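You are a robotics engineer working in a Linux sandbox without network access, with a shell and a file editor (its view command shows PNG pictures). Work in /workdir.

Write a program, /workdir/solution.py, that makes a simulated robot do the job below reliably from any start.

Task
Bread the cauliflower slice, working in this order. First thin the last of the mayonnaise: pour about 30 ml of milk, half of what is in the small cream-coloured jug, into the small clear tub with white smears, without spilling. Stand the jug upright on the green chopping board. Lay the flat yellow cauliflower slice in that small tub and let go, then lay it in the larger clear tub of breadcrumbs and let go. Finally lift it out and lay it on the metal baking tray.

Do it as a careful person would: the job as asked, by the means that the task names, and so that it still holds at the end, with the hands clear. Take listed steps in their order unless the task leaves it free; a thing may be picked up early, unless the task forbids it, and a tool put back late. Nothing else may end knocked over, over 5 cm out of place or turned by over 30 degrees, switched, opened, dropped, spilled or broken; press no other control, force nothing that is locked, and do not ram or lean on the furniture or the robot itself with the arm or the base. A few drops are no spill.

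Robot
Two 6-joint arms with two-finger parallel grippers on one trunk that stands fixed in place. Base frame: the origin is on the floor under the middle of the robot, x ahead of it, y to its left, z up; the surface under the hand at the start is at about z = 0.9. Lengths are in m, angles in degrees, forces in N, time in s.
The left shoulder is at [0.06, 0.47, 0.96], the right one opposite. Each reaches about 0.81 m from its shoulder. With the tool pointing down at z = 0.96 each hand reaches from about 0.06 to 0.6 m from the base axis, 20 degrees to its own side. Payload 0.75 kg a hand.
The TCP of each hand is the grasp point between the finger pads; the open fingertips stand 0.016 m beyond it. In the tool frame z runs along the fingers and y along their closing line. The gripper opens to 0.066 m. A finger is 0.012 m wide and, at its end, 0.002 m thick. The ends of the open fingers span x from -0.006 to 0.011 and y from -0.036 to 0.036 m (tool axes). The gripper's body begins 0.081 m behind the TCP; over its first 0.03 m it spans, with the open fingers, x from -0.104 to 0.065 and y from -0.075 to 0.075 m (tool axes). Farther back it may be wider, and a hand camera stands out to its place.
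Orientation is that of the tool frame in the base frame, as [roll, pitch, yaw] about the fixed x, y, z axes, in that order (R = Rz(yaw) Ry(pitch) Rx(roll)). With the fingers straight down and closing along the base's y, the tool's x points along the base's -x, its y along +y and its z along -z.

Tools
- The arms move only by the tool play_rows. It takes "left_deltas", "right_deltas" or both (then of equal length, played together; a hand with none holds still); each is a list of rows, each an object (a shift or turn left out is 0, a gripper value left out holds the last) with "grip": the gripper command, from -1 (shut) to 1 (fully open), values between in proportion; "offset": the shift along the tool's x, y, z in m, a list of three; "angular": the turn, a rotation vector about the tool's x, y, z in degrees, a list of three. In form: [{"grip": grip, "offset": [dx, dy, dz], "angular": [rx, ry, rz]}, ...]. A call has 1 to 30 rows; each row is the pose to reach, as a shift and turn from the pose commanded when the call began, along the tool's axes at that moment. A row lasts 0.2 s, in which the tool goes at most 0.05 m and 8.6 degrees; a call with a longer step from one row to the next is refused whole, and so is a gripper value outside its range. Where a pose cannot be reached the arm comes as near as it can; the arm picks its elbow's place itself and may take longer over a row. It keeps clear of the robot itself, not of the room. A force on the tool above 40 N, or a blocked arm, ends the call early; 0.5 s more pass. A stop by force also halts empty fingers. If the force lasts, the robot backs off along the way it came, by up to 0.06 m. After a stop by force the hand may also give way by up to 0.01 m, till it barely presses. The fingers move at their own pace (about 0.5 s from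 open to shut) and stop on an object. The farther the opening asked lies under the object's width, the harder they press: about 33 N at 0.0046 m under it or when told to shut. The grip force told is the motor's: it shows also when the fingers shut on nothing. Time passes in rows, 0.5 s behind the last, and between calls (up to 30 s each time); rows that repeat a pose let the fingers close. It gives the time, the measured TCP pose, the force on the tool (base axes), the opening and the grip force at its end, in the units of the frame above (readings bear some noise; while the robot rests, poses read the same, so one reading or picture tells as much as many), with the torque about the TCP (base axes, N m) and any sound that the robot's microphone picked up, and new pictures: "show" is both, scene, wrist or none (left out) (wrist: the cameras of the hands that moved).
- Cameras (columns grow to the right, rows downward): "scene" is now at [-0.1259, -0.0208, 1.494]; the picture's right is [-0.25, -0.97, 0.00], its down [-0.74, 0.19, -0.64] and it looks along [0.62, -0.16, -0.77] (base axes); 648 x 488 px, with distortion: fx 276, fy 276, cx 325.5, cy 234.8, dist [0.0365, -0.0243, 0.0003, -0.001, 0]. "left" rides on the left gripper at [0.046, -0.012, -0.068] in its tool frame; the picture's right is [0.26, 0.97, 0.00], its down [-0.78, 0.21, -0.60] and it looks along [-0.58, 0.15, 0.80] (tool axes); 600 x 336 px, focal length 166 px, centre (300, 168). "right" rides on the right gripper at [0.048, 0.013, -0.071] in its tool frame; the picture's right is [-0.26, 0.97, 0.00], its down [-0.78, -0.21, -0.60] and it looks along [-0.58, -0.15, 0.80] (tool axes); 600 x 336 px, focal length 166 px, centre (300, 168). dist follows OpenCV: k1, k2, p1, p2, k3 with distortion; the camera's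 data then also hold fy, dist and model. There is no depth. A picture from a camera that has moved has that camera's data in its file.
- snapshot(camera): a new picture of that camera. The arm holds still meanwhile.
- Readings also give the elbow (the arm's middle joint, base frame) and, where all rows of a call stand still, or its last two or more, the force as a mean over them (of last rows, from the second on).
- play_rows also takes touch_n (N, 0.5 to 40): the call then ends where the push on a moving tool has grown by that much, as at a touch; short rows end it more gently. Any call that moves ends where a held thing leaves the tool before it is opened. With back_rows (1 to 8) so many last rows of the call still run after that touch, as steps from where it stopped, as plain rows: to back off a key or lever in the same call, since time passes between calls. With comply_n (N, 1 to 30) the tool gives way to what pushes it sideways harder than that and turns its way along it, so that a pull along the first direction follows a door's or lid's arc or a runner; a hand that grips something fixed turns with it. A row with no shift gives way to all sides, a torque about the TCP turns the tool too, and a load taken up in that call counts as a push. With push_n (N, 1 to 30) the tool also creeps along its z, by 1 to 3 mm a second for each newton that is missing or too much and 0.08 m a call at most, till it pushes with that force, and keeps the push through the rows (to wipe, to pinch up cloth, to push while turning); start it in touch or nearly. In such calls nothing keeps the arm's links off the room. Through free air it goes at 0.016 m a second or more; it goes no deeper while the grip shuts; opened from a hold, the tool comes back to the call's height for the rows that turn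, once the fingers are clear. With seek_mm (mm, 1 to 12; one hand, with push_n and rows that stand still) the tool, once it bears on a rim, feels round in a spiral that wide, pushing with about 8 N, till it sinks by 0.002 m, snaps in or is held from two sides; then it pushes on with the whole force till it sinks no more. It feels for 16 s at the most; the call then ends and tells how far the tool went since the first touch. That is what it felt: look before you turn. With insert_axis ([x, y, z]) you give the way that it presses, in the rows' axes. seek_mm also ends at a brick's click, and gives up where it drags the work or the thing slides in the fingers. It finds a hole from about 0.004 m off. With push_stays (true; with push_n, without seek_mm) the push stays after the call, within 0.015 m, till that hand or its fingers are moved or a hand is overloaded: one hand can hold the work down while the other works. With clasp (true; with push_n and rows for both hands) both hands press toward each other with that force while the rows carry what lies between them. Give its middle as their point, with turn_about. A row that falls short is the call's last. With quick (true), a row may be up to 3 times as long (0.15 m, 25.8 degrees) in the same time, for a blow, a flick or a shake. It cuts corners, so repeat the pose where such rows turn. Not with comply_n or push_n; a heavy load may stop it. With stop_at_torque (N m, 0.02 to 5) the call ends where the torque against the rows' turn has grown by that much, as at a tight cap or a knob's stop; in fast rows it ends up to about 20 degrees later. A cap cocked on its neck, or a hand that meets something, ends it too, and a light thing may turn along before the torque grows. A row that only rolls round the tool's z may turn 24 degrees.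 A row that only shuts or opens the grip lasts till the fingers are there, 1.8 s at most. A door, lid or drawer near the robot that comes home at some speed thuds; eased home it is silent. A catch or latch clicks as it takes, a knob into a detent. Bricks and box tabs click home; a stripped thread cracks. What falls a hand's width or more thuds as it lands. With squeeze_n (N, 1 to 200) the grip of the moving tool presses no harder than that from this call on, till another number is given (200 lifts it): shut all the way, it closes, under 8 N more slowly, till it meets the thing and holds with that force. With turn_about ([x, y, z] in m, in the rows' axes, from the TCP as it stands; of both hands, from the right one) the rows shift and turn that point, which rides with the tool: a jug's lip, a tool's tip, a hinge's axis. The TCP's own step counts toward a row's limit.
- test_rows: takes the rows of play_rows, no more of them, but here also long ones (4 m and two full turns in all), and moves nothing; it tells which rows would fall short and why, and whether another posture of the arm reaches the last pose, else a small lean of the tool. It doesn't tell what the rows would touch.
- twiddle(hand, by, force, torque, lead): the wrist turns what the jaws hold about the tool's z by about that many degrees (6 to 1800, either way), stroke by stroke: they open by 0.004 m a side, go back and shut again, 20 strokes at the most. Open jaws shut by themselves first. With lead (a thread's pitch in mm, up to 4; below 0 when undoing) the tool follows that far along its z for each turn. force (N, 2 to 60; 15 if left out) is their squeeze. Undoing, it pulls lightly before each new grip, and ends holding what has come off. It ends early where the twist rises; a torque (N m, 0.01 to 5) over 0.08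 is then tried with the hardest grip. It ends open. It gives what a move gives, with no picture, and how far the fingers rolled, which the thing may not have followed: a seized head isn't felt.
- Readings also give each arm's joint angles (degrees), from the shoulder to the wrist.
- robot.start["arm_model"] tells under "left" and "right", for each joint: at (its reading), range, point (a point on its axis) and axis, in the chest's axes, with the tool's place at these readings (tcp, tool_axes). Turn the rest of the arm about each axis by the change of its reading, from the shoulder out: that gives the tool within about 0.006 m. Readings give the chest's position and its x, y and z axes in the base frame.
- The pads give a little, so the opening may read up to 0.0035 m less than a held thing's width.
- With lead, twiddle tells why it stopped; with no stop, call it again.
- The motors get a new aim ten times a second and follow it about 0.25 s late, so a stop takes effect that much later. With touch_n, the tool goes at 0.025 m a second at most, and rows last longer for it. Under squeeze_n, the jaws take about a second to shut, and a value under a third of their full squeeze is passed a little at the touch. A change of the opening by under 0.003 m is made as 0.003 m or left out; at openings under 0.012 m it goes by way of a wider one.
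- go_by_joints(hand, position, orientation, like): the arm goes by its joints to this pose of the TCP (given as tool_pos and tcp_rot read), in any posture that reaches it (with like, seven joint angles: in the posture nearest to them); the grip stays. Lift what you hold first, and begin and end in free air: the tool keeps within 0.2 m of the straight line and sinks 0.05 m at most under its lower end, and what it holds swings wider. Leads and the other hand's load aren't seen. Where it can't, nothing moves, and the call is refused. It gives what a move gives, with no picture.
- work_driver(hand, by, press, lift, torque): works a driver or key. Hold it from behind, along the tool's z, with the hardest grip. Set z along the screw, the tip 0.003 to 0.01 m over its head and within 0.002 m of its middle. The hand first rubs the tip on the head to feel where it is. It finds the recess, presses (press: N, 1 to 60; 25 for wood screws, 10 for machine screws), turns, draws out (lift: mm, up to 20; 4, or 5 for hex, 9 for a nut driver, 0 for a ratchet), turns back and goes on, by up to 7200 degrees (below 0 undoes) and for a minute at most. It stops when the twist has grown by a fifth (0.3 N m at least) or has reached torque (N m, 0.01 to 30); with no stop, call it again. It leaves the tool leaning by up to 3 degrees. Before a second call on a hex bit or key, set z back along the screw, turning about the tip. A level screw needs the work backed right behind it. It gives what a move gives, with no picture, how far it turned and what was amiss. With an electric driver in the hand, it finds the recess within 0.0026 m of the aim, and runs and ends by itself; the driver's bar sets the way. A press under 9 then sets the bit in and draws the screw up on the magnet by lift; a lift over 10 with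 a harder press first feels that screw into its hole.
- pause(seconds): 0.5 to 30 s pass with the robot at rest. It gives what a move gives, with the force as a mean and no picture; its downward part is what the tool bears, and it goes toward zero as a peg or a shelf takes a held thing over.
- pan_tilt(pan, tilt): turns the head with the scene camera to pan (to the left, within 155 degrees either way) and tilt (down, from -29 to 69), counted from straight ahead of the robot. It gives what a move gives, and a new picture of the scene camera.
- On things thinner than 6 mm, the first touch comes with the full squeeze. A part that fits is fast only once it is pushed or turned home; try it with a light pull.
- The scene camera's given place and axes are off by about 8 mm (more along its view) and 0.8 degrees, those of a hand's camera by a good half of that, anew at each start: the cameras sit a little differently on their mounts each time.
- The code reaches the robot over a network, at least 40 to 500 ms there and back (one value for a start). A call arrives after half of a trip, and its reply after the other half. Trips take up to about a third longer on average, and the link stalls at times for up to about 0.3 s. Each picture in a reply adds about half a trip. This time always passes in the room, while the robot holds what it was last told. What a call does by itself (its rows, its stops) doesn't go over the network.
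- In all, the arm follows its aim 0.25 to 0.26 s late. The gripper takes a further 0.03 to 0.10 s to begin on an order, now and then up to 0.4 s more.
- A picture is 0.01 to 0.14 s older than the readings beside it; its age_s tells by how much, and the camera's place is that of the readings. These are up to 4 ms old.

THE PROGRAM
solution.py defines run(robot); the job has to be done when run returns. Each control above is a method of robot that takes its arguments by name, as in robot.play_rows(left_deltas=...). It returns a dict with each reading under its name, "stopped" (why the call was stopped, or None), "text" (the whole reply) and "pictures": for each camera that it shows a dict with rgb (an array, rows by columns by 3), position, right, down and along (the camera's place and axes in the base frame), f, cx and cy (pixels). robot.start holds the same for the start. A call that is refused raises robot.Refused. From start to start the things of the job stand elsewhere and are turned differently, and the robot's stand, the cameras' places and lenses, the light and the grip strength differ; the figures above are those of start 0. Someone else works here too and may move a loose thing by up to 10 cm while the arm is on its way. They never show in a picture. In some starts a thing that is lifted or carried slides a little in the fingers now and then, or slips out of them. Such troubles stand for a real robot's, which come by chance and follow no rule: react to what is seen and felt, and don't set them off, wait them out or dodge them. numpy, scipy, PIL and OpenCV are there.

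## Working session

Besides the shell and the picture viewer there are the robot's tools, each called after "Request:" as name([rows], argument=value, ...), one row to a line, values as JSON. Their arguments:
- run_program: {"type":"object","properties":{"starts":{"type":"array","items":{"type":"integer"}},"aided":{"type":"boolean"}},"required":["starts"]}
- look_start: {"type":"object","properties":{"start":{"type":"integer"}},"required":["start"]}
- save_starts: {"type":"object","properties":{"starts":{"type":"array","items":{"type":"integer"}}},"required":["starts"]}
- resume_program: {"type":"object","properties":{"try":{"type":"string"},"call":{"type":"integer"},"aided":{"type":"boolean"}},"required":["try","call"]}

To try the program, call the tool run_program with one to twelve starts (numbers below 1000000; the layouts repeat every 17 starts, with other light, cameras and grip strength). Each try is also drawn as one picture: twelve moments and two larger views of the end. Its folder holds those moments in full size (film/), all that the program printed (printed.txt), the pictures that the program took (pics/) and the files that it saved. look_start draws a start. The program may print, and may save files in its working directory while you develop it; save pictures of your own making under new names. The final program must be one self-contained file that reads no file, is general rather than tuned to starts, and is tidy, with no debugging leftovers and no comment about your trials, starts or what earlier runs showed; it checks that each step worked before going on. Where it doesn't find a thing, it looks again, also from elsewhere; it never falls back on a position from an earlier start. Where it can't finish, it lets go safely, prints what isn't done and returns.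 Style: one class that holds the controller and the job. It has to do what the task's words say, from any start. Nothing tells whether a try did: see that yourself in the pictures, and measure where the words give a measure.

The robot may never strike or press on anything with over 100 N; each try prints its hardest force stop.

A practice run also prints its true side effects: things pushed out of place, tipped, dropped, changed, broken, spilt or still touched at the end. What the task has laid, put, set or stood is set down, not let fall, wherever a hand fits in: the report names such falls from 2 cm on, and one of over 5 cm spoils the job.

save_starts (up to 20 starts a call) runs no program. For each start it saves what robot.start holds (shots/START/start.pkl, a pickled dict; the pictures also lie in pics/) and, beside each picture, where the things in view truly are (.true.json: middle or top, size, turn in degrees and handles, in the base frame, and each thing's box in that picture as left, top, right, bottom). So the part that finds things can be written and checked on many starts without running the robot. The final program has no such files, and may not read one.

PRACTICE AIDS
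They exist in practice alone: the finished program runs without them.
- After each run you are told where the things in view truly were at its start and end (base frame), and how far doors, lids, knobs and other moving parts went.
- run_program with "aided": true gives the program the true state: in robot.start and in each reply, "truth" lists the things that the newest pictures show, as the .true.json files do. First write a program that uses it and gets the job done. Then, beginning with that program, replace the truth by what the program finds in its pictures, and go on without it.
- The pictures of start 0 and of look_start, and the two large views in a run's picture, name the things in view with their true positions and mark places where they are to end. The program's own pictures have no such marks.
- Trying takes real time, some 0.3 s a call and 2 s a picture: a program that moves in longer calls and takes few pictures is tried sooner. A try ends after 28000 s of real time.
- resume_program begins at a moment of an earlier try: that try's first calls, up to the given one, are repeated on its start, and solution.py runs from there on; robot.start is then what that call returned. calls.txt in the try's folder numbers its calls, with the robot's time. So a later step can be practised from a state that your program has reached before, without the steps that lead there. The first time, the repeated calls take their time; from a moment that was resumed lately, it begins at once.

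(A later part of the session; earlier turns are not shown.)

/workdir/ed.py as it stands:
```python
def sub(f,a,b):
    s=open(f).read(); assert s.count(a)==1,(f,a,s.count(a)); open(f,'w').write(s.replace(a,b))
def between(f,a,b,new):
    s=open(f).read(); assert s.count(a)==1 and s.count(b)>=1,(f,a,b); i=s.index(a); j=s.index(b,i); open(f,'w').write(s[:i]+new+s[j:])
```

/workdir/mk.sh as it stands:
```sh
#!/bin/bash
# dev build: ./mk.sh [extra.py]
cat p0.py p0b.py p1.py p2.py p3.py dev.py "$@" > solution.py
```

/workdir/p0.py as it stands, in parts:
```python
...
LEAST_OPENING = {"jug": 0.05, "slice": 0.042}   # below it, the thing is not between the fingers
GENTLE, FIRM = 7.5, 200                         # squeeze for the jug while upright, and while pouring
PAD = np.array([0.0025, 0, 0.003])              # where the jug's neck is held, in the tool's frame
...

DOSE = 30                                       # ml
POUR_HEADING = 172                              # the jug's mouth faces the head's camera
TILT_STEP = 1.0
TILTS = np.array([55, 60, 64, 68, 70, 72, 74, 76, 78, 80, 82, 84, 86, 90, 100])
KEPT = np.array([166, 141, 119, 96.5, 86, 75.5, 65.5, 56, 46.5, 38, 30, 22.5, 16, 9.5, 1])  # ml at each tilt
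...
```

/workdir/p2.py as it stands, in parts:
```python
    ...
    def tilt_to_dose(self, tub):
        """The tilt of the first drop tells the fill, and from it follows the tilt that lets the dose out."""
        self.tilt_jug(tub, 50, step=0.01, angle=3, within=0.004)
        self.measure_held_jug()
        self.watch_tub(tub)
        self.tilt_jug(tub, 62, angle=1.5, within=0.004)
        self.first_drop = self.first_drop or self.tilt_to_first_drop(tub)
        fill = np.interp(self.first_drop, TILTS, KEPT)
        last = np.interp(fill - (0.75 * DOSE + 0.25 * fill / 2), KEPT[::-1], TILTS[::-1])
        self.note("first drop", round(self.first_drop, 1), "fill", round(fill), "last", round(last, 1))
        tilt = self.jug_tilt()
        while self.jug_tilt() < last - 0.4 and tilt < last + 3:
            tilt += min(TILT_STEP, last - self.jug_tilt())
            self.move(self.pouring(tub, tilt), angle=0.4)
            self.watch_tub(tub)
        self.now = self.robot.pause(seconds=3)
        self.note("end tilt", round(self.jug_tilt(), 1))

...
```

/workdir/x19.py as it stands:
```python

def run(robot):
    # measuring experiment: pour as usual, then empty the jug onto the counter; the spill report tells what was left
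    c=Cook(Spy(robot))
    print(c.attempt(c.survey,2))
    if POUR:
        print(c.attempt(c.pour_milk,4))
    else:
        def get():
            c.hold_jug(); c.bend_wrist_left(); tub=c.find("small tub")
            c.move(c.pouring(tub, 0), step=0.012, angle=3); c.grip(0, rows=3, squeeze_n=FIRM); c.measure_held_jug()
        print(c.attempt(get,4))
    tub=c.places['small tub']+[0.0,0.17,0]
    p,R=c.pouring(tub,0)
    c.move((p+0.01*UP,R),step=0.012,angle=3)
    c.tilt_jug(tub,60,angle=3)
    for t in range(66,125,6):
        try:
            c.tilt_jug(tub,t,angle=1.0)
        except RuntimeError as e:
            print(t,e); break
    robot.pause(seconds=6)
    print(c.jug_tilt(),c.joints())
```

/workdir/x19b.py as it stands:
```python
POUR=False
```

Request:
run_program(starts=[0,104], aided=true)

```text
start 0: the program ran to its end; ended at 80 s after 50 calls; force stops 0; side effects: milk jug is still touched; picture: runs/053_start0/film.png
truly, at the start (base frame, m): milk jug middle [0.518, -0.04, 0.95], turned 0.0 degrees; mayonnaise tub middle [0.42, -0.17, 0.92], turned -90.0 degrees; chopping board top [0.388, 0.211, 0.907], turned 16.0 degrees; narrow cauliflower slice middle [0.3, -0.01, 0.908], turned 67.0 degrees; mayo tub top [0.42, -0.17, 0.904], turned -90.0 degrees; crumb tub top [0.336, -0.48, 0.904], turned -87.0 degrees; tray top [0.67, -0.25, 0.904], turned -90.0 degrees; crumb tub middle [0.336, -0.48, 0.926], turned -87.0 degrees; chopping board middle [0.388, 0.211, 0.903], turned 16.0 degrees; top right drawer unit drawer middle [0.459, -0.4, 0.781], slid to 0.0 (shut 0.0, open 0.475)
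truly, at the end (base frame, m): milk jug middle [0.517, -0.04, 0.982], turned 0.0 degrees; mayonnaise tub middle [0.42, -0.17, 0.92], turned -90.0 degrees; chopping board top [0.388, 0.211, 0.907], turned 16.0 degrees; narrow cauliflower slice middle [0.3, -0.01, 0.908], turned 67.0 degrees; mayo tub top [0.42, -0.17, 0.904], turned -90.0 degrees; crumb tub top [0.336, -0.48, 0.904], turned -87.0 degrees; tray top [0.67, -0.25, 0.904], turned -90.0 degrees; herb jar lid middle [0.73, 0.05, 1.028], turned -90.0 degrees; herb jar middle [0.73, 0.05, 0.967], turned -90.0 degrees; baking tray middle [0.67, -0.25, 0.909], turned -90.0 degrees; chopping board middle [0.388, 0.211, 0.903], turned 16.0 degrees; topping canister lid middle [0.827, 0.078, 1.011], turned -70.0 degrees; grated topping canister middle [0.827, 0.078, 0.956], turned -70.0 degrees; breadcrumb canister lid middle [0.9, -0.13, 1.019], turned -100.0 degrees; breadcrumb canister middle [0.9, -0.13, 0.96], turned -100.0 degrees; spare lid middle [0.85, 0.155, 0.906], turned -90.0 degrees
truly, parts that move: top right drawer unit drawer slides from 0 (shut) to 475 (open) mm: 0 at the start, 0 to 0 on the way, 0 at the end; kitchen scale tare button slides from 0 (shut) to 2 (open) mm: -0 at the start, -0 to -0 on the way, -0 at the end
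held 9.3 0.0585 ([0.517, -0.042, 0.969], 3, [0.915, 1.022], [[0.571, -0.041, 0.98]])
5.5 6.7 0.0585 None ([0.517, -0.041, 0.972], 3, [0.92, 1.025], [[0.571, -0.041, 0.984]])
4 3.5 0.0585 None ([0.516, -0.04, 0.975], 2, [0.923, 1.028], [[0.57, -0.04, 0.987]])
3 3.9 0.0585 None ([0.516, -0.04, 0.977], 2, [0.925, 1.029], [[0.57, -0.04, 0.989]])
2.5 3.0 0.0585 None ([0.516, -0.04, 0.978], 2, [0.926, 1.031], [[0.57, -0.04, 0.99]])
2 3.2 0.0585 None ([0.517, -0.04, 0.98], 2, [0.928, 1.032], [[0.57, -0.04, 0.991]])
1.5 3.8 0.0585 None ([0.517, -0.04, 0.981], 2, [0.929, 1.033], [[0.57, -0.04, 0.993]])
1 3.1 0.0585 None ([0.517, -0.04, 0.982], 2, [0.93, 1.034], [[0.57, -0.04, 0.994]])

start 104: the program ran to its end; ended at 75 s after 51 calls; force stops 0; side effects: milk jug is still touched; picture: runs/053_start104/film.png
truly, at the start (base frame, m): milk jug middle [0.518, -0.14, 0.95], turned 0.0 degrees; mayonnaise tub middle [0.42, -0.27, 0.92], turned -90.0 degrees; chopping board top [0.42, 0.222, 0.907], turned -140.0 degrees; narrow cauliflower slice middle [0.354, -0.041, 0.908], turned -116.0 degrees; mayo tub top [0.42, -0.27, 0.904], turned -90.0 degrees; crumb tub top [0.323, -0.532, 0.904], turned 1.0 degrees; tray top [0.67, -0.35, 0.904], turned -90.0 degrees; crumb tub middle [0.323, -0.532, 0.926], turned 1.0 degrees; chopping board middle [0.42, 0.222, 0.903], turned -140.0 degrees; kitchen scale tare button middle [0.534, 0.755, 0.919], slid to -0.0 (shut 0.0, open 0.002)
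truly, at the end (base frame, m): milk jug middle [0.52, -0.139, 0.981], turned 0.0 degrees; mayonnaise tub middle [0.42, -0.27, 0.92], turned -90.0 degrees; chopping board top [0.42, 0.222, 0.907], turned -140.0 degrees; narrow cauliflower slice middle [0.354, -0.041, 0.908], turned -116.0 degrees; mayo tub top [0.42, -0.27, 0.904], turned -90.0 degrees; crumb tub top [0.323, -0.532, 0.904], turned 1.0 degrees; tray top [0.67, -0.35, 0.904], turned -90.0 degrees; herb jar lid middle [0.73, -0.05, 1.028], turned -90.0 degrees; herb jar middle [0.73, -0.05, 0.967], turned -90.0 degrees; baking tray middle [0.67, -0.35, 0.909], turned -90.0 degrees; topping canister lid middle [0.827, -0.022, 1.011], turned -70.0 degrees; grated topping canister middle [0.827, -0.022, 0.956], turned -70.0 degrees; kitchen scale tare button middle [0.534, 0.755, 0.919], slid to -0.0 (shut 0.0, open 0.002); chopping board middle [0.42, 0.222, 0.903], turned -140.0 degrees; breadcrumb canister lid middle [0.9, -0.23, 1.019], turned -100.0 degrees; breadcrumb canister middle [0.9, -0.23, 0.96], turned -100.0 degrees
truly, parts that move: kitchen scale tare button slides from 0 (shut) to 2 (open) mm: -0 at the start, -0 to -0 on the way, -0 at the end; top right drawer unit drawer slides from 0 (shut) to 475 (open) mm: 0 at the start, 0 to 0 on the way, 0 at the end
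held 8.6 0.0601 ([0.518, -0.141, 0.976], 0, [0.926, 1.026], [[0.572, -0.141, 0.99]])
5.5 6.6 0.0601 None ([0.519, -0.14, 0.979], 0, [0.929, 1.03], [[0.573, -0.14, 0.993]])
4 1.7 0.0598 None ([0.519, -0.139, 0.975], 2, [0.923, 1.026], [[0.573, -0.139, 0.989]])
3 2.8 0.0598 None ([0.519, -0.139, 0.976], 2, [0.925, 1.028], [[0.573, -0.139, 0.99]])
2.5 1.8 0.0598 None ([0.52, -0.139, 0.978], 2, [0.926, 1.03], [[0.573, -0.139, 0.992]])
2 2.5 0.0598 None ([0.52, -0.139, 0.979], 2, [0.927, 1.031], [[0.573, -0.139, 0.993]])
1.5 2.3 0.0598 None ([0.52, -0.139, 0.98], 2, [0.928, 1.032], [[0.573, -0.139, 0.994]])
1 2.2 0.0598 None ([0.52, -0.139, 0.981], 2, [0.929, 1.033], [[0.573, -0.139, 0.995]])
```

```bash
cd /workdir && python - <<'E'
from ed import *
sub('p0.py','GENTLE, FIRM = 7.5, 200    ','GENTLE, FIRM = 5.5, 200    ')
sub('x19.py',"    tub=c.places['small tub']+","    if c.holds!='jug': return\n    tub=c.places['small tub']+")
E
./mk.sh x19b.py x19.py
```

```text
(no output)
```

Request:
run_program(starts=[60,61,75,93,101,104,107,111], aided=true)

```text
start 60: the program ran to its end; ended at 103 s after 49 calls; force stops 0; side effects: milk jug tipped; spilled 60 ml or g; milk jug is still touched; something was spilt; picture: runs/054_start60/film.png
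truly, at the start (base frame, m): milk jug middle [0.518, -0.14, 0.95], turned 0.0 degrees; mayonnaise tub middle [0.424, -0.279, 0.92], turned 173.0 degrees; chopping board top [0.488, 0.159, 0.907], turned 2.0 degrees; narrow cauliflower slice middle [0.283, -0.084, 0.908], turned -25.0 degrees; mayo tub top [0.424, -0.279, 0.904], turned 173.0 degrees; crumb tub top [0.332, -0.525, 0.904], turned 173.0 degrees; tray top [0.67, -0.35, 0.904], turned -90.0 degrees; crumb tub middle [0.332, -0.525, 0.926], turned 173.0 degrees; baking tray middle [0.67, -0.35, 0.909], turned -90.0 degrees; top right drawer unit drawer middle [0.459, -0.5, 0.781], slid to 0.0 (shut 0.0, open 0.475); kitchen scale tare button middle [0.534, 0.755, 0.919], slid to -0.0 (shut 0.0, open 0.002); chopping board middle [0.488, 0.159, 0.903], turned 2.0 degrees
truly, at the end (base frame, m): milk jug middle [0.456, -0.097, 1.088], turned 85.0 degrees; mayonnaise tub middle [0.424, -0.279, 0.92], turned 173.0 degrees; chopping board top [0.488, 0.159, 0.907], turned 2.0 degrees; narrow cauliflower slice middle [0.283, -0.084, 0.908], turned -25.0 degrees; mayo tub top [0.424, -0.279, 0.904], turned 173.0 degrees; crumb tub top [0.332, -0.525, 0.904], turned 173.0 degrees; tray top [0.67, -0.35, 0.904], turned -90.0 degrees; herb jar lid middle [0.73, -0.05, 1.028], turned -90.0 degrees; chopping board middle [0.488, 0.159, 0.903], turned 2.0 degrees; herb jar middle [0.73, -0.05, 0.967], turned -90.0 degrees; baking tray middle [0.67, -0.35, 0.909], turned -90.0 degrees; kitchen scale tare button middle [0.534, 0.755, 0.919], slid to -0.0 (shut 0.0, open 0.002); topping canister lid middle [0.827, -0.021, 1.011], turned -70.0 degrees; grated topping canister middle [0.827, -0.021, 0.956], turned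 -70.0 degrees; crumb tub middle [0.332, -0.525, 0.926], turned 173.0 degrees
truly, parts that move: top right drawer unit drawer slides from 0 (shut) to 475 (open) mm: 0 at the start, 0 to 0 on the way, 0 at the end; kitchen scale tare button slides from 0 (shut) to 2 (open) mm: -0 at the start, -0 to -0 on the way, -0 at the end
None
None
119.28893946274837 [  39.22679379    4.94247346  123.04843438  -25.90413408  -38.30889613 -105.53452894]

start 61: the program ran to its end; ended at 96 s after 46 calls; force stops 0; side effects: milk jug tipped; spilled 60 ml or g; milk jug is still touched; something was spilt; picture: runs/054_start61/film.png
truly, at the start (base frame, m): milk jug middle [0.518, -0.09, 0.95], turned 0.0 degrees; mayonnaise tub middle [0.313, -0.229, 0.92], turned 95.0 degrees; chopping board top [0.466, 0.17, 0.907], turned 6.0 degrees; narrow cauliflower slice middle [0.344, -0.036, 0.908], turned 127.0 degrees; mayo tub top [0.313, -0.229, 0.904], turned 95.0 degrees; crumb tub top [0.329, -0.487, 0.904], turned 114.0 degrees; tray top [0.67, -0.3, 0.904], turned -90.0 degrees; crumb tub middle [0.329, -0.487, 0.926], turned 114.0 degrees; top right drawer unit drawer middle [0.459, -0.45, 0.781], slid to 0.0 (shut 0.0, open 0.475); baking tray middle [0.67, -0.3, 0.909], turned -90.0 degrees; chopping board middle [0.466, 0.17, 0.903], turned 6.0 degrees
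truly, at the end (base frame, m): milk jug middle [0.347, -0.046, 1.094], turned 88.0 degrees; mayonnaise tub middle [0.313, -0.229, 0.92], turned 95.0 degrees; chopping board top [0.466, 0.17, 0.907], turned 6.0 degrees; narrow cauliflower slice middle [0.344, -0.036, 0.908], turned 127.0 degrees; mayo tub top [0.313, -0.229, 0.904], turned 95.0 degrees; tray top [0.67, -0.3, 0.904], turned -90.0 degrees; chopping board middle [0.466, 0.17, 0.903], turned 6.0 degrees; kitchen scale tare button middle [0.534, 0.805, 0.919], slid to -0.0 (shut 0.0, open 0.002); herb jar lid middle [0.73, 0.0, 1.028], turned -90.0 degrees; herb jar middle [0.73, 0.0, 0.967], turned -90.0 degrees
truly, parts that move: top right drawer unit drawer slides from 0 (shut) to 475 (open) mm: 0 at the start, 0 to 0 on the way, 0 at the end; kitchen scale tare button slides from 0 (shut) to 2 (open) mm: -0 at the start, -0 to -0 on the way, -0 at the end
None
None
119.17657636314975 [  63.86245569   -2.25931147  131.35766738   10.52075895  -40.54383117 -129.48941556]

start 75: the program ran to its end; ended at 102 s after 45 calls; force stops 0; side effects: milk jug tipped; spilled 60 ml or g; milk jug is still touched; something was spilt; picture: runs/054_start75/film.png
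truly, at the start (base frame, m): milk jug middle [0.568, -0.14, 0.95], turned 0.0 degrees; mayonnaise tub middle [0.376, -0.294, 0.92], turned 179.0 degrees; chopping board top [0.441, 0.23, 0.907], turned 162.0 degrees; narrow cauliflower slice middle [0.36, -0.097, 0.908], turned 66.0 degrees; mayo tub top [0.376, -0.294, 0.904], turned 179.0 degrees; crumb tub top [0.381, -0.521, 0.904], turned 9.0 degrees; tray top [0.72, -0.35, 0.904], turned -90.0 degrees; crumb tub middle [0.381, -0.521, 0.926], turned 9.0 degrees; chopping board middle [0.441, 0.23, 0.903], turned 162.0 degrees
truly, at the end (base frame, m): milk jug middle [0.412, -0.112, 1.089], turned 77.0 degrees; mayonnaise tub middle [0.376, -0.294, 0.92], turned 179.0 degrees; chopping board top [0.441, 0.23, 0.907], turned 162.0 degrees; narrow cauliflower slice middle [0.36, -0.097, 0.908], turned 66.0 degrees; mayo tub top [0.376, -0.294, 0.904], turned 179.0 degrees; tray top [0.72, -0.35, 0.904], turned -90.0 degrees; chopping board middle [0.441, 0.23, 0.903], turned 162.0 degrees; herb jar lid middle [0.78, -0.05, 1.028], turned -90.0 degrees; kitchen scale tare button middle [0.584, 0.755, 0.919], slid to -0.0 (shut 0.0, open 0.002); crumb tub middle [0.381, -0.521, 0.926], turned 9.0 degrees; herb jar middle [0.78, -0.05, 0.967], turned -90.0 degrees; baking tray middle [0.72, -0.35, 0.909], turned -90.0 degrees
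truly, parts that move: kitchen scale tare button slides from 0 (shut) to 2 (open) mm: -0 at the start, -0 to -0 on the way, -0 at the end; top right drawer unit drawer slides from 0 (shut) to 475 (open) mm: 0 at the start, 0 to 0 on the way, 0 at the end
None
None
119.45802293470283 [  45.53281256   -3.55303076  134.46383852   -6.6669488   -43.52919948 -116.43241167]

start 93: the program ran to its end; ended at 107 s after 44 calls; force stops 0; side effects: milk jug tipped; spilled 60 ml or g; milk jug is still touched; something was spilt; picture: runs/054_start93/film.png
truly, at the start (base frame, m): milk jug middle [0.568, -0.09, 0.95], turned 0.0 degrees; mayonnaise tub middle [0.496, -0.221, 0.92], turned -180.0 degrees; chopping board top [0.438, 0.248, 0.907], turned -155.0 degrees; narrow cauliflower slice middle [0.33, -0.052, 0.908], turned -93.0 degrees; mayo tub top [0.496, -0.221, 0.904], turned -180.0 degrees; crumb tub top [0.402, -0.524, 0.904], turned -94.0 degrees; tray top [0.72, -0.3, 0.904], turned -90.0 degrees; chopping board middle [0.438, 0.248, 0.903], turned -155.0 degrees; crumb tub middle [0.402, -0.524, 0.926], turned -94.0 degrees
truly, at the end (base frame, m): milk jug middle [0.528, -0.039, 1.086], turned 85.0 degrees; mayonnaise tub middle [0.496, -0.221, 0.92], turned -180.0 degrees; chopping board top [0.438, 0.248, 0.907], turned -155.0 degrees; narrow cauliflower slice middle [0.33, -0.052, 0.908], turned -93.0 degrees; mayo tub top [0.496, -0.221, 0.904], turned -180.0 degrees; crumb tub top [0.402, -0.524, 0.904], turned -94.0 degrees; tray top [0.72, -0.3, 0.904], turned -90.0 degrees; herb jar lid middle [0.78, 0.0, 1.028], turned -90.0 degrees; herb jar middle [0.78, 0.0, 0.967], turned -90.0 degrees; chopping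 board middle [0.438, 0.248, 0.903], turned -155.0 degrees; baking tray middle [0.72, -0.3, 0.909], turned -90.0 degrees; topping canister lid middle [0.877, 0.029, 1.011], turned -70.0 degrees; grated topping canister middle [0.877, 0.029, 0.956], turned -70.0 degrees; kitchen scale tare button middle [0.584, 0.805, 0.919], slid to -0.0 (shut 0.0, open 0.002)
truly, parts that move: kitchen scale tare button slides from 0 (shut) to 2 (open) mm: -0 at the start, -0 to -0 on the way, -0 at the end; top right drawer unit drawer slides from 0 (shut) to 475 (open) mm: 0 at the start, 0 to 0 on the way, 0 at the end
None
None
119.40911170619901 [ 37.83231403  20.22445912  99.14323081 -44.8832895  -30.50128611 -82.43446656]

start 101: the program ran to its end; ended at 99 s after 45 calls; force stops 0; side effects: milk jug tipped; spilled 60 ml or g; milk jug is still touched; something was spilt; picture: runs/054_start101/film.png
truly, at the start (base frame, m): milk jug middle [0.518, -0.09, 0.95], turned 0.0 degrees; mayonnaise tub middle [0.376, -0.236, 0.92], turned -10.0 degrees; chopping board top [0.403, 0.25, 0.907], turned 99.0 degrees; narrow cauliflower slice middle [0.388, -0.055, 0.908], turned -74.0 degrees; mayo tub top [0.376, -0.236, 0.904], turned -10.0 degrees; crumb tub top [0.354, -0.568, 0.904], turned -91.0 degrees; tray top [0.67, -0.3, 0.904], turned -90.0 degrees; chopping board middle [0.403, 0.25, 0.903], turned 99.0 degrees; crumb tub middle [0.354, -0.568, 0.926], turned -91.0 degrees; top right drawer unit drawer middle [0.459, -0.45, 0.781], slid to 0.0 (shut 0.0, open 0.475)
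truly, at the end (base frame, m): milk jug middle [0.413, -0.056, 1.081], turned 84.0 degrees; mayonnaise tub middle [0.376, -0.236, 0.92], turned -10.0 degrees; chopping board top [0.403, 0.25, 0.907], turned 99.0 degrees; narrow cauliflower slice middle [0.388, -0.055, 0.908], turned -74.0 degrees; mayo tub top [0.376, -0.236, 0.904], turned -10.0 degrees; crumb tub top [0.354, -0.568, 0.904], turned -91.0 degrees; tray top [0.67, -0.3, 0.904], turned -90.0 degrees; herb jar lid middle [0.73, 0.0, 1.028], turned -90.0 degrees; chopping board middle [0.403, 0.25, 0.903], turned 99.0 degrees; herb jar middle [0.73, 0.0, 0.967], turned -90.0 degrees; baking tray middle [0.67, -0.3, 0.909], turned -90.0 degrees
truly, parts that move: top right drawer unit drawer slides from 0 (shut) to 475 (open) mm: 0 at the start, 0 to 0 on the way, 0 at the end
None
None
119.26272922775134 [  46.38767954    2.83479508  124.2737193   -14.65670522  -34.48848418 -107.45439097]

start 104: the program ran to its end; ended at 92 s after 44 calls; force stops 0; side effects: milk jug tipped; spilled 60 ml or g; milk jug is still touched; something was spilt; picture: runs/054_start104/film.png
truly, at the start (base frame, m): milk jug middle [0.518, -0.14, 0.95], turned 0.0 degrees; mayonnaise tub middle [0.42, -0.27, 0.92], turned -90.0 degrees; chopping board top [0.42, 0.222, 0.907], turned -140.0 degrees; narrow cauliflower slice middle [0.354, -0.041, 0.908], turned -116.0 degrees; mayo tub top [0.42, -0.27, 0.904], turned -90.0 degrees; crumb tub top [0.323, -0.532, 0.904], turned 1.0 degrees; tray top [0.67, -0.35, 0.904], turned -90.0 degrees; crumb tub middle [0.323, -0.532, 0.926], turned 1.0 degrees; chopping board middle [0.42, 0.222, 0.903], turned -140.0 degrees; kitchen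 scale tare button middle [0.534, 0.755, 0.919], slid to -0.0 (shut 0.0, open 0.002)
truly, at the end (base frame, m): milk jug middle [0.452, -0.096, 1.09], turned 74.0 degrees; mayonnaise tub middle [0.42, -0.27, 0.92], turned -90.0 degrees; chopping board top [0.42, 0.222, 0.907], turned -140.0 degrees; narrow cauliflower slice middle [0.354, -0.041, 0.908], turned -116.0 degrees; mayo tub top [0.42, -0.27, 0.904], turned -90.0 degrees; crumb tub top [0.323, -0.532, 0.904], turned 1.0 degrees; tray top [0.67, -0.35, 0.904], turned -90.0 degrees; herb jar lid middle [0.73, -0.05, 1.028], turned -90.0 degrees; herb jar middle [0.73, -0.05, 0.967], turned -90.0 degrees; chopping board middle [0.42, 0.222, 0.903], turned -140.0 degrees; kitchen scale tare button middle [0.534, 0.755, 0.919], slid to -0.0 (shut 0.0, open 0.002); baking tray middle [0.67, -0.35, 0.909], turned -90.0 degrees; topping canister lid middle [0.827, -0.022, 1.011], turned -70.0 degrees; grated topping canister middle [0.827, -0.022, 0.956], turned -70.0 degrees
truly, parts that move: kitchen scale tare button slides from 0 (shut) to 2 (open) mm: -0 at the start, -0 to -0 on the way, -0 at the end; top right drawer unit drawer slides from 0 (shut) to 475 (open) mm: 0 at the start, 0 to 0 on the way, 0 at the end
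None
None
119.65540142670832 [  41.78792961    3.65688075  124.46808919  -20.05351875  -40.75918658 -107.59543105]

start 107: the program ran to its end; ended at 124 s after 63 calls; force stops 0; side effects: milk jug tipped; spilled 60 ml or g; milk jug is still touched; something was spilt; picture: runs/054_start107/film.png
truly, at the start (base frame, m): milk jug middle [0.568, -0.14, 0.95], turned 0.0 degrees; mayonnaise tub middle [0.419, -0.281, 0.92], turned 177.0 degrees; chopping board top [0.403, 0.205, 0.907], turned 82.0 degrees; narrow cauliflower slice middle [0.338, -0.113, 0.908], turned -108.0 degrees; mayo tub top [0.419, -0.281, 0.904], turned 177.0 degrees; crumb tub top [0.383, -0.527, 0.904], turned -1.0 degrees; tray top [0.72, -0.35, 0.904], turned -90.0 degrees; crumb tub middle [0.383, -0.527, 0.926], turned -1.0 degrees; chopping board middle [0.403, 0.205, 0.903], turned 82.0 degrees
truly, at the end (base frame, m): milk jug middle [0.456, -0.099, 1.082], turned 77.0 degrees; mayonnaise tub middle [0.419, -0.281, 0.92], turned 177.0 degrees; chopping board top [0.403, 0.205, 0.907], turned 82.0 degrees; narrow cauliflower slice middle [0.338, -0.113, 0.908], turned -108.0 degrees; mayo tub top [0.419, -0.281, 0.904], turned 177.0 degrees; crumb tub top [0.383, -0.527, 0.904], turned -1.0 degrees; tray top [0.72, -0.35, 0.904], turned -90.0 degrees; chopping board middle [0.403, 0.205, 0.903], turned 82.0 degrees; herb jar lid middle [0.78, -0.05, 1.028], turned -90.0 degrees; herb jar middle [0.78, -0.05, 0.967], turned -90.0 degrees; kitchen scale tare button middle [0.584, 0.755, 0.919], slid to -0.0 (shut 0.0, open 0.002); baking tray middle [0.72, -0.35, 0.909], turned -90.0 degrees; crumb tub middle [0.383, -0.527, 0.926],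 turned -1.0 degrees
truly, parts that move: kitchen scale tare button slides from 0 (shut) to 2 (open) mm: -0 at the start, -0 to -0 on the way, -0 at the end; top right drawer unit drawer slides from 0 (shut) to 475 (open) mm: 0 at the start, 0 to 0 on the way, 0 at the end
None
47.0 STOP stopped in row 9 (right hand): the held thing left the tool; the commanded pose is now the measured one [0.5, -0.2, 0.7] 0.0409 [ 46.  17.  91. -75.  31.  88.]
47.8 MISHAP the jug is not in the fingers
None
119.62878569773146 [ 37.63500338   3.0648152  122.52114454 -51.60526891 -40.21399978 -80.55676517]

start 111: the program ran to its end; ended at 102 s after 44 calls; force stops 0; side effects: milk jug tipped; spilled 60 ml or g; milk jug is still touched; something was spilt; picture: runs/054_start111/film.png
truly, at the start (base frame, m): milk jug middle [0.518, -0.14, 0.95], turned 0.0 degrees; mayonnaise tub middle [0.424, -0.279, 0.92], turned 173.0 degrees; chopping board top [0.488, 0.159, 0.907], turned 2.0 degrees; narrow cauliflower slice middle [0.283, -0.084, 0.908], turned -25.0 degrees; mayo tub top [0.424, -0.279, 0.904], turned 173.0 degrees; crumb tub top [0.332, -0.525, 0.904], turned 173.0 degrees; tray top [0.67, -0.35, 0.904], turned -90.0 degrees; crumb tub middle [0.332, -0.525, 0.926], turned 173.0 degrees; top right drawer unit drawer middle [0.459, -0.5, 0.781], slid to 0.0 (shut 0.0, open 0.475); baking tray middle [0.67, -0.35, 0.909], turned -90.0 degrees; chopping board middle [0.488, 0.159, 0.903], turned 2.0 degrees
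truly, at the end (base frame, m): milk jug middle [0.457, -0.096, 1.093], turned 83.0 degrees; mayonnaise tub middle [0.424, -0.279, 0.92], turned 173.0 degrees; chopping board top [0.488, 0.159, 0.907], turned 2.0 degrees; narrow cauliflower slice middle [0.283, -0.084, 0.908], turned -25.0 degrees; mayo tub top [0.424, -0.279, 0.904], turned 173.0 degrees; crumb tub top [0.332, -0.525, 0.904], turned 173.0 degrees; tray top [0.67, -0.35, 0.904], turned -90.0 degrees; herb jar lid middle [0.73, -0.05, 1.028], turned -90.0 degrees; chopping board middle [0.488, 0.159, 0.903], turned 2.0 degrees; herb jar middle [0.73, -0.05, 0.967], turned -90.0 degrees; baking tray middle [0.67, -0.35, 0.909], turned -90.0 degrees; topping canister lid middle [0.827, -0.021, 1.011], turned -70.0 degrees; grated topping canister middle [0.827, -0.021, 0.956], turned -70.0 degrees
truly, parts that move: top right drawer unit drawer slides from 0 (shut) to 475 (open) mm: 0 at the start, 0 to 0 on the way, 0 at the end
None
None
119.49092628662706 [  40.05125146    4.51385569  123.32757779  -22.89730032  -38.11946396 -107.86395495]
```

```bash
cd /workdir && for s in 60 61 75 93 101 104 107 111; do echo "== $s"; grep -E " grip | held | slid | firm |STOP|MISHAP" runs/054_start$s/log.txt | cut -c1-110; done; grep -A8 STOP runs/054_start107/log.txt | grep TRUE;  grep -B3 STOP runs/054_start107/log.txt | grep TRUE; for s in 60 61 93 101 104 107 111; do echo -n "$s: "; grep -E "first drop|end tilt" runs/052_start$s/log.txt | tr '\n' ' '; grep floor runs/052_start$s/log.txt | tail -11 | awk '{printf "%s:%s ", $3,$4}'; echo; done
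```

```text
== 60
51.8 grip 0.0594 6.7
54.4 held [ 0.7  0.7 -0.5] [-0.7 -0.8  0.5] 0.81
54.4 slid 0.7
65.8 held [0.6 0.4 0.4] [ 0.1  1.  -0.2] 0.75
== 61
45.7 grip 0.0589 5.9
48.1 held [ 0.6 -0.5 -0.5] [-0.1 -0.2  0.6] 0.85
48.1 slid 1.7
59.8 held [-1.6 -0.9 -2.3] [-0.3  2.3  0.1] 0.62
59.8 held [-5.  -1.6 -8.8] [-0.3  2.9  0.2] 0.79
== 75
47.5 grip 0.0601 6.5
50.3 held [ 0.7 -0.  -0.1] [-0.1 -0.8  0.3] 0.81
50.3 slid 0.8
63.2 held [-1.7 -0.4 -3.5] [ 0.  -2.4 -0.6] 0.84
== 93
51.6 grip 0.0581 6.6
54.7 held [-0.3  0.3 -0.9] [-0.2 -1.4  0.1] 0.83
54.7 slid 2.8
66.9 held [-0.7 -0.1 -0.4] [ 0.2  6.8 -0. ] 0.73
== 101
47.6 grip 0.06 6.2
50.2 held [ 0.5  0.2 -0.6] [-0.6 -0.4  0.2] 0.81
50.2 slid 1.0
61.8 held [ 0.5  0.4 -0.1] [ 0.1  5.9 -0.1] 0.73
== 104
42.7 grip 0.0593 7.5
45.1 held [ 0.3  0.1 -0.2] [-0.1 -0.5  0.5] 0.8
45.1 slid 0.9
56.0 held [0.4 0.3 0.3] [-0.2  0.5 -0.3] 0.79
== 107
43.8 grip 0.06 6.4
47.0 STOP stopped in row 9 (right hand): the held thing left the tool; the commanded pose is now the measured 
47.8 MISHAP the jug is not in the fingers
74.4 grip 0.0597 7.8
76.8 held [-1.2  0.4 -3.6] [-0.1  6.4  0.6] 0.78
76.8 slid 3.9
88.1 held [-3.6 -0.1 -8.6] [-0.2  5.8 -0.3] 0.72
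== 111
49.0 grip 0.0589 3.8
51.6 held [ 0.8  0.5 -0.4] [ 0.  -0.8  0.4] 0.81
51.6 slid 2.4
63.9 held [0.1 0.  0.1] [-0.1 -0.1 -0.1] 0.78
      TRUE milk jug [0.568, -0.139, 0.95] 6.0 0 [0.9, 1.0]
60: 126.4 first drop 74.8 fill 62 last 81.6 146.5 end tilt 81.4 72.5:1.287 73.5:1.286 74.5:1.299 75.4:1.343 76.3:1.425 77.0:1.402 77.8:1.345 78.6:1.336 80.0:1.71 81.1:1.91 81.3:1.986 
61: 105.1 first drop 75.2 fill 60 last 82.0 120.8 end tilt 81.7 72.6:1.25 73.7:1.253 74.7:1.25 75.5:1.295 76.0:1.362 76.8:1.412 77.8:1.375 78.7:1.293 80.0:1.514 80.8:1.692 81.7:1.863 
93: 138.9 first drop 77.8 fill 47 last 85.1 161.8 end tilt 85.2 75.4:1.268 76.5:1.266 77.5:1.281 78.7:1.334 79.5:1.348 80.3:1.329 81.2:1.304 82.3:1.506 83.4:1.548 84.1:1.764 85.2:1.832 
101: 199.7 first drop 74.9 fill 61 last 81.8 217.4 end tilt 81.8 72.7:1.257 73.3:1.256 74.4:1.255 75.3:1.302 76.6:1.39 77.3:1.36 78.0:1.332 78.7:1.306 80.0:1.504 80.9:1.801 81.9:1.891 
104: 117.7 first drop 75.6 fill 58 last 82.5 134.0 end tilt 82.2 72.8:1.236 73.7:1.237 74.6:1.235 75.5:1.252 76.7:1.324 77.0:1.372 77.9:1.348 79.2:1.322 80.4:1.605 80.9:1.618 82.2:1.8 
107: 113.7 first drop 76.3 fill 55 last 83.2 129.4 end tilt 83.2 73.5:1.239 74.2:1.238 75.3:1.239 76.3:1.265 77.5:1.355 78.2:1.342 78.8:1.297 80.0:1.316 81.2:1.574 82.1:1.716 83.0:1.852 
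111: 162.7 first drop 75.5 fill 58 last 82.4 184.1 end tilt 82.4 73.5:1.294 74.7:1.292 75.4:1.305 76.3:1.407 76.7:1.4 77.5:1.43 78.9:1.36 79.4:1.515 80.8:1.682 81.8:1.945 82.3:1.985 
```

```bash
cd /workdir && python - <<'E'
from ed import *
sub('p0.py','GENTLE, FIRM = 5.5, 200    ','GENTLE, FIRM = 7.5, 200    ')
sub('p0.py','''DOSE = 30                                       # ml
''','''DOSE = 30                                       # ml
CLING = 2.5                                     # ml that stand behind the lip without running over
''')
sub('p2.py','''        last = np.interp(fill - (0.75 * DOSE + 0.25 * fill / 2), KEPT[::-1], TILTS[::-1])
''','''        dose = 0.75 * DOSE + 0.25 * fill / 2
        last = np.interp(fill - dose - CLING, KEPT[::-1], TILTS[::-1])
''')
E
python fin.py && cp solution.py final_b.py && for n in p0 p0b p1 p2 p3; do cp $n.py ${n}_b.py; done; python -m pyflakes solution.py 2>/dev/null; grep -nE "open\(|pickle|truth|note\(" solution.py
```

```text
635:                self.note("STOP", self.now["stopped"], self.now["right_ft_force"], self.now["right_opening"], self.joints().round())
690:            self.note("  it", (goal - q).round(2), (q - self.aim).round(2), self.way[:3], np.round((self.pose()[0] - p) * 1000, 1))
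700:        self.note("settled", _, np.round((self.pose()[0] - p) * 1000, 1))
714:            self.note("STOP", stopped, self.now["right_ft_force"], self.now["right_opening"], self.joints().round())
745:            self.note("eased", self.pose()[0][2].round(4), self.now["right_ft_force"])
747:            self.note("opened", self.pose()[0][2].round(4), self.now["right_opening"])
798:                self.note("no match", reach)
856:        self.note("calib", len(views), len(views[-1].pairs[0]), len(self.fingers), np.round(result.x[:6], 1), np.round(result.x[6:15] * 1000, 1), np.round(result.x[18:21] * 1000, 1), np.round(np.sqrt(np.mean(result.fun ** 2)), 2))
880:        self.note("see", name, place.round(3), round(float(score), 2))
961:            self.note("jug", jug.round(4), round(fit, 2))
966:        self.note("at", ((self.pose()[0] - p) @ R * 1000).round(1), self.joints().round())
968:        self.note("grip", self.now["right_opening"], self.now["right_grip_force"])
988:            self.note("held", np.round(x[:3] * 1000, 1), np.round(x[3:], 1), round(fit, 2))
997:        self.note("slid", round(slid * 1000, 1))
1021:            self.note("flipped", q.round(), goal.round(), self.joints().round())
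1053:        self.note("floor", round(self.jug_tilt(), 1), round(floor.mean(), 3), round(float(np.median(floor)), 2))
1080:        self.note("first drop", round(self.first_drop, 1), "fill", round(fill), "last", round(last, 1))
1087:        self.note("end tilt", round(self.jug_tilt(), 1))
1096:        self.note("firm", self.now["right_opening"], self.now["right_grip_force"])
1105:        self.note("pool", np.median(tub_floor(self.scene(), tub)).round(2))
1139:        self.note("stand", place.round(3), round(-outside(BOARD, board, place), 3))
1165:        self.note("jug down", ((self.pose()[0] - p) * 1000).round(1), self.joints().round())
1252:            self.note("above", ((seen - place)[:2] @ yawed(place[2])[:2, :2] * 1000).round(1), round(wrap(seen[2] - place[2], 180), 1))
1267:            self.note("short", ((self.pose()[0] - way.pinch[0]) * 1000).round(1))
1269:        self.note("pinch", ((self.pose()[0] - way.pinch[0]) * 1000).round(1), self.joints().round())
1273:        self.note("grip", self.now["right_opening"], self.now["right_grip_force"])
1299:        self.note("laying", lean, None if q is None else q.round())
1330:        self.note("held slice", ((place[:2] - p[:2]) @ R[:2, :2] * 1000).round(1), round(wrap(place[2] - heading(R[:, 0]), 180), 1), round(float(score), 2))
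1339:        self.note("lay", ((self.pose()[0] - p) * 1000).round(1), self.joints().round())
1397:                self.note("MISHAP", trouble)
1408:            self.note("==== STEP", number)
1423:import pickle, time
1426:LOG=open('log.txt','w')
1427:def _note(self,*w):
1431:        pickle.dump({k:v for k,v in vars(self).items() if k!='robot'},open(f'state{w[1]}.pkl','wb')); print('   calls',CALLS[0],file=LOG)
1439:            for t in out.get('truth') or []:
1448:    c=Cook.__new__(Cook); vars(c).update(pickle.load(open(path,'rb'))); c.robot=Spy(robot); c.now={**c.now,**robot.start}; return c
Traceback (most recent call last):
  File "/workdir/fin.py", line 23, in <module>
    if t.id not in names: print('unused const',t.id)
       ^^^^
AttributeError: 'Tuple' object has no attribute 'id'
```

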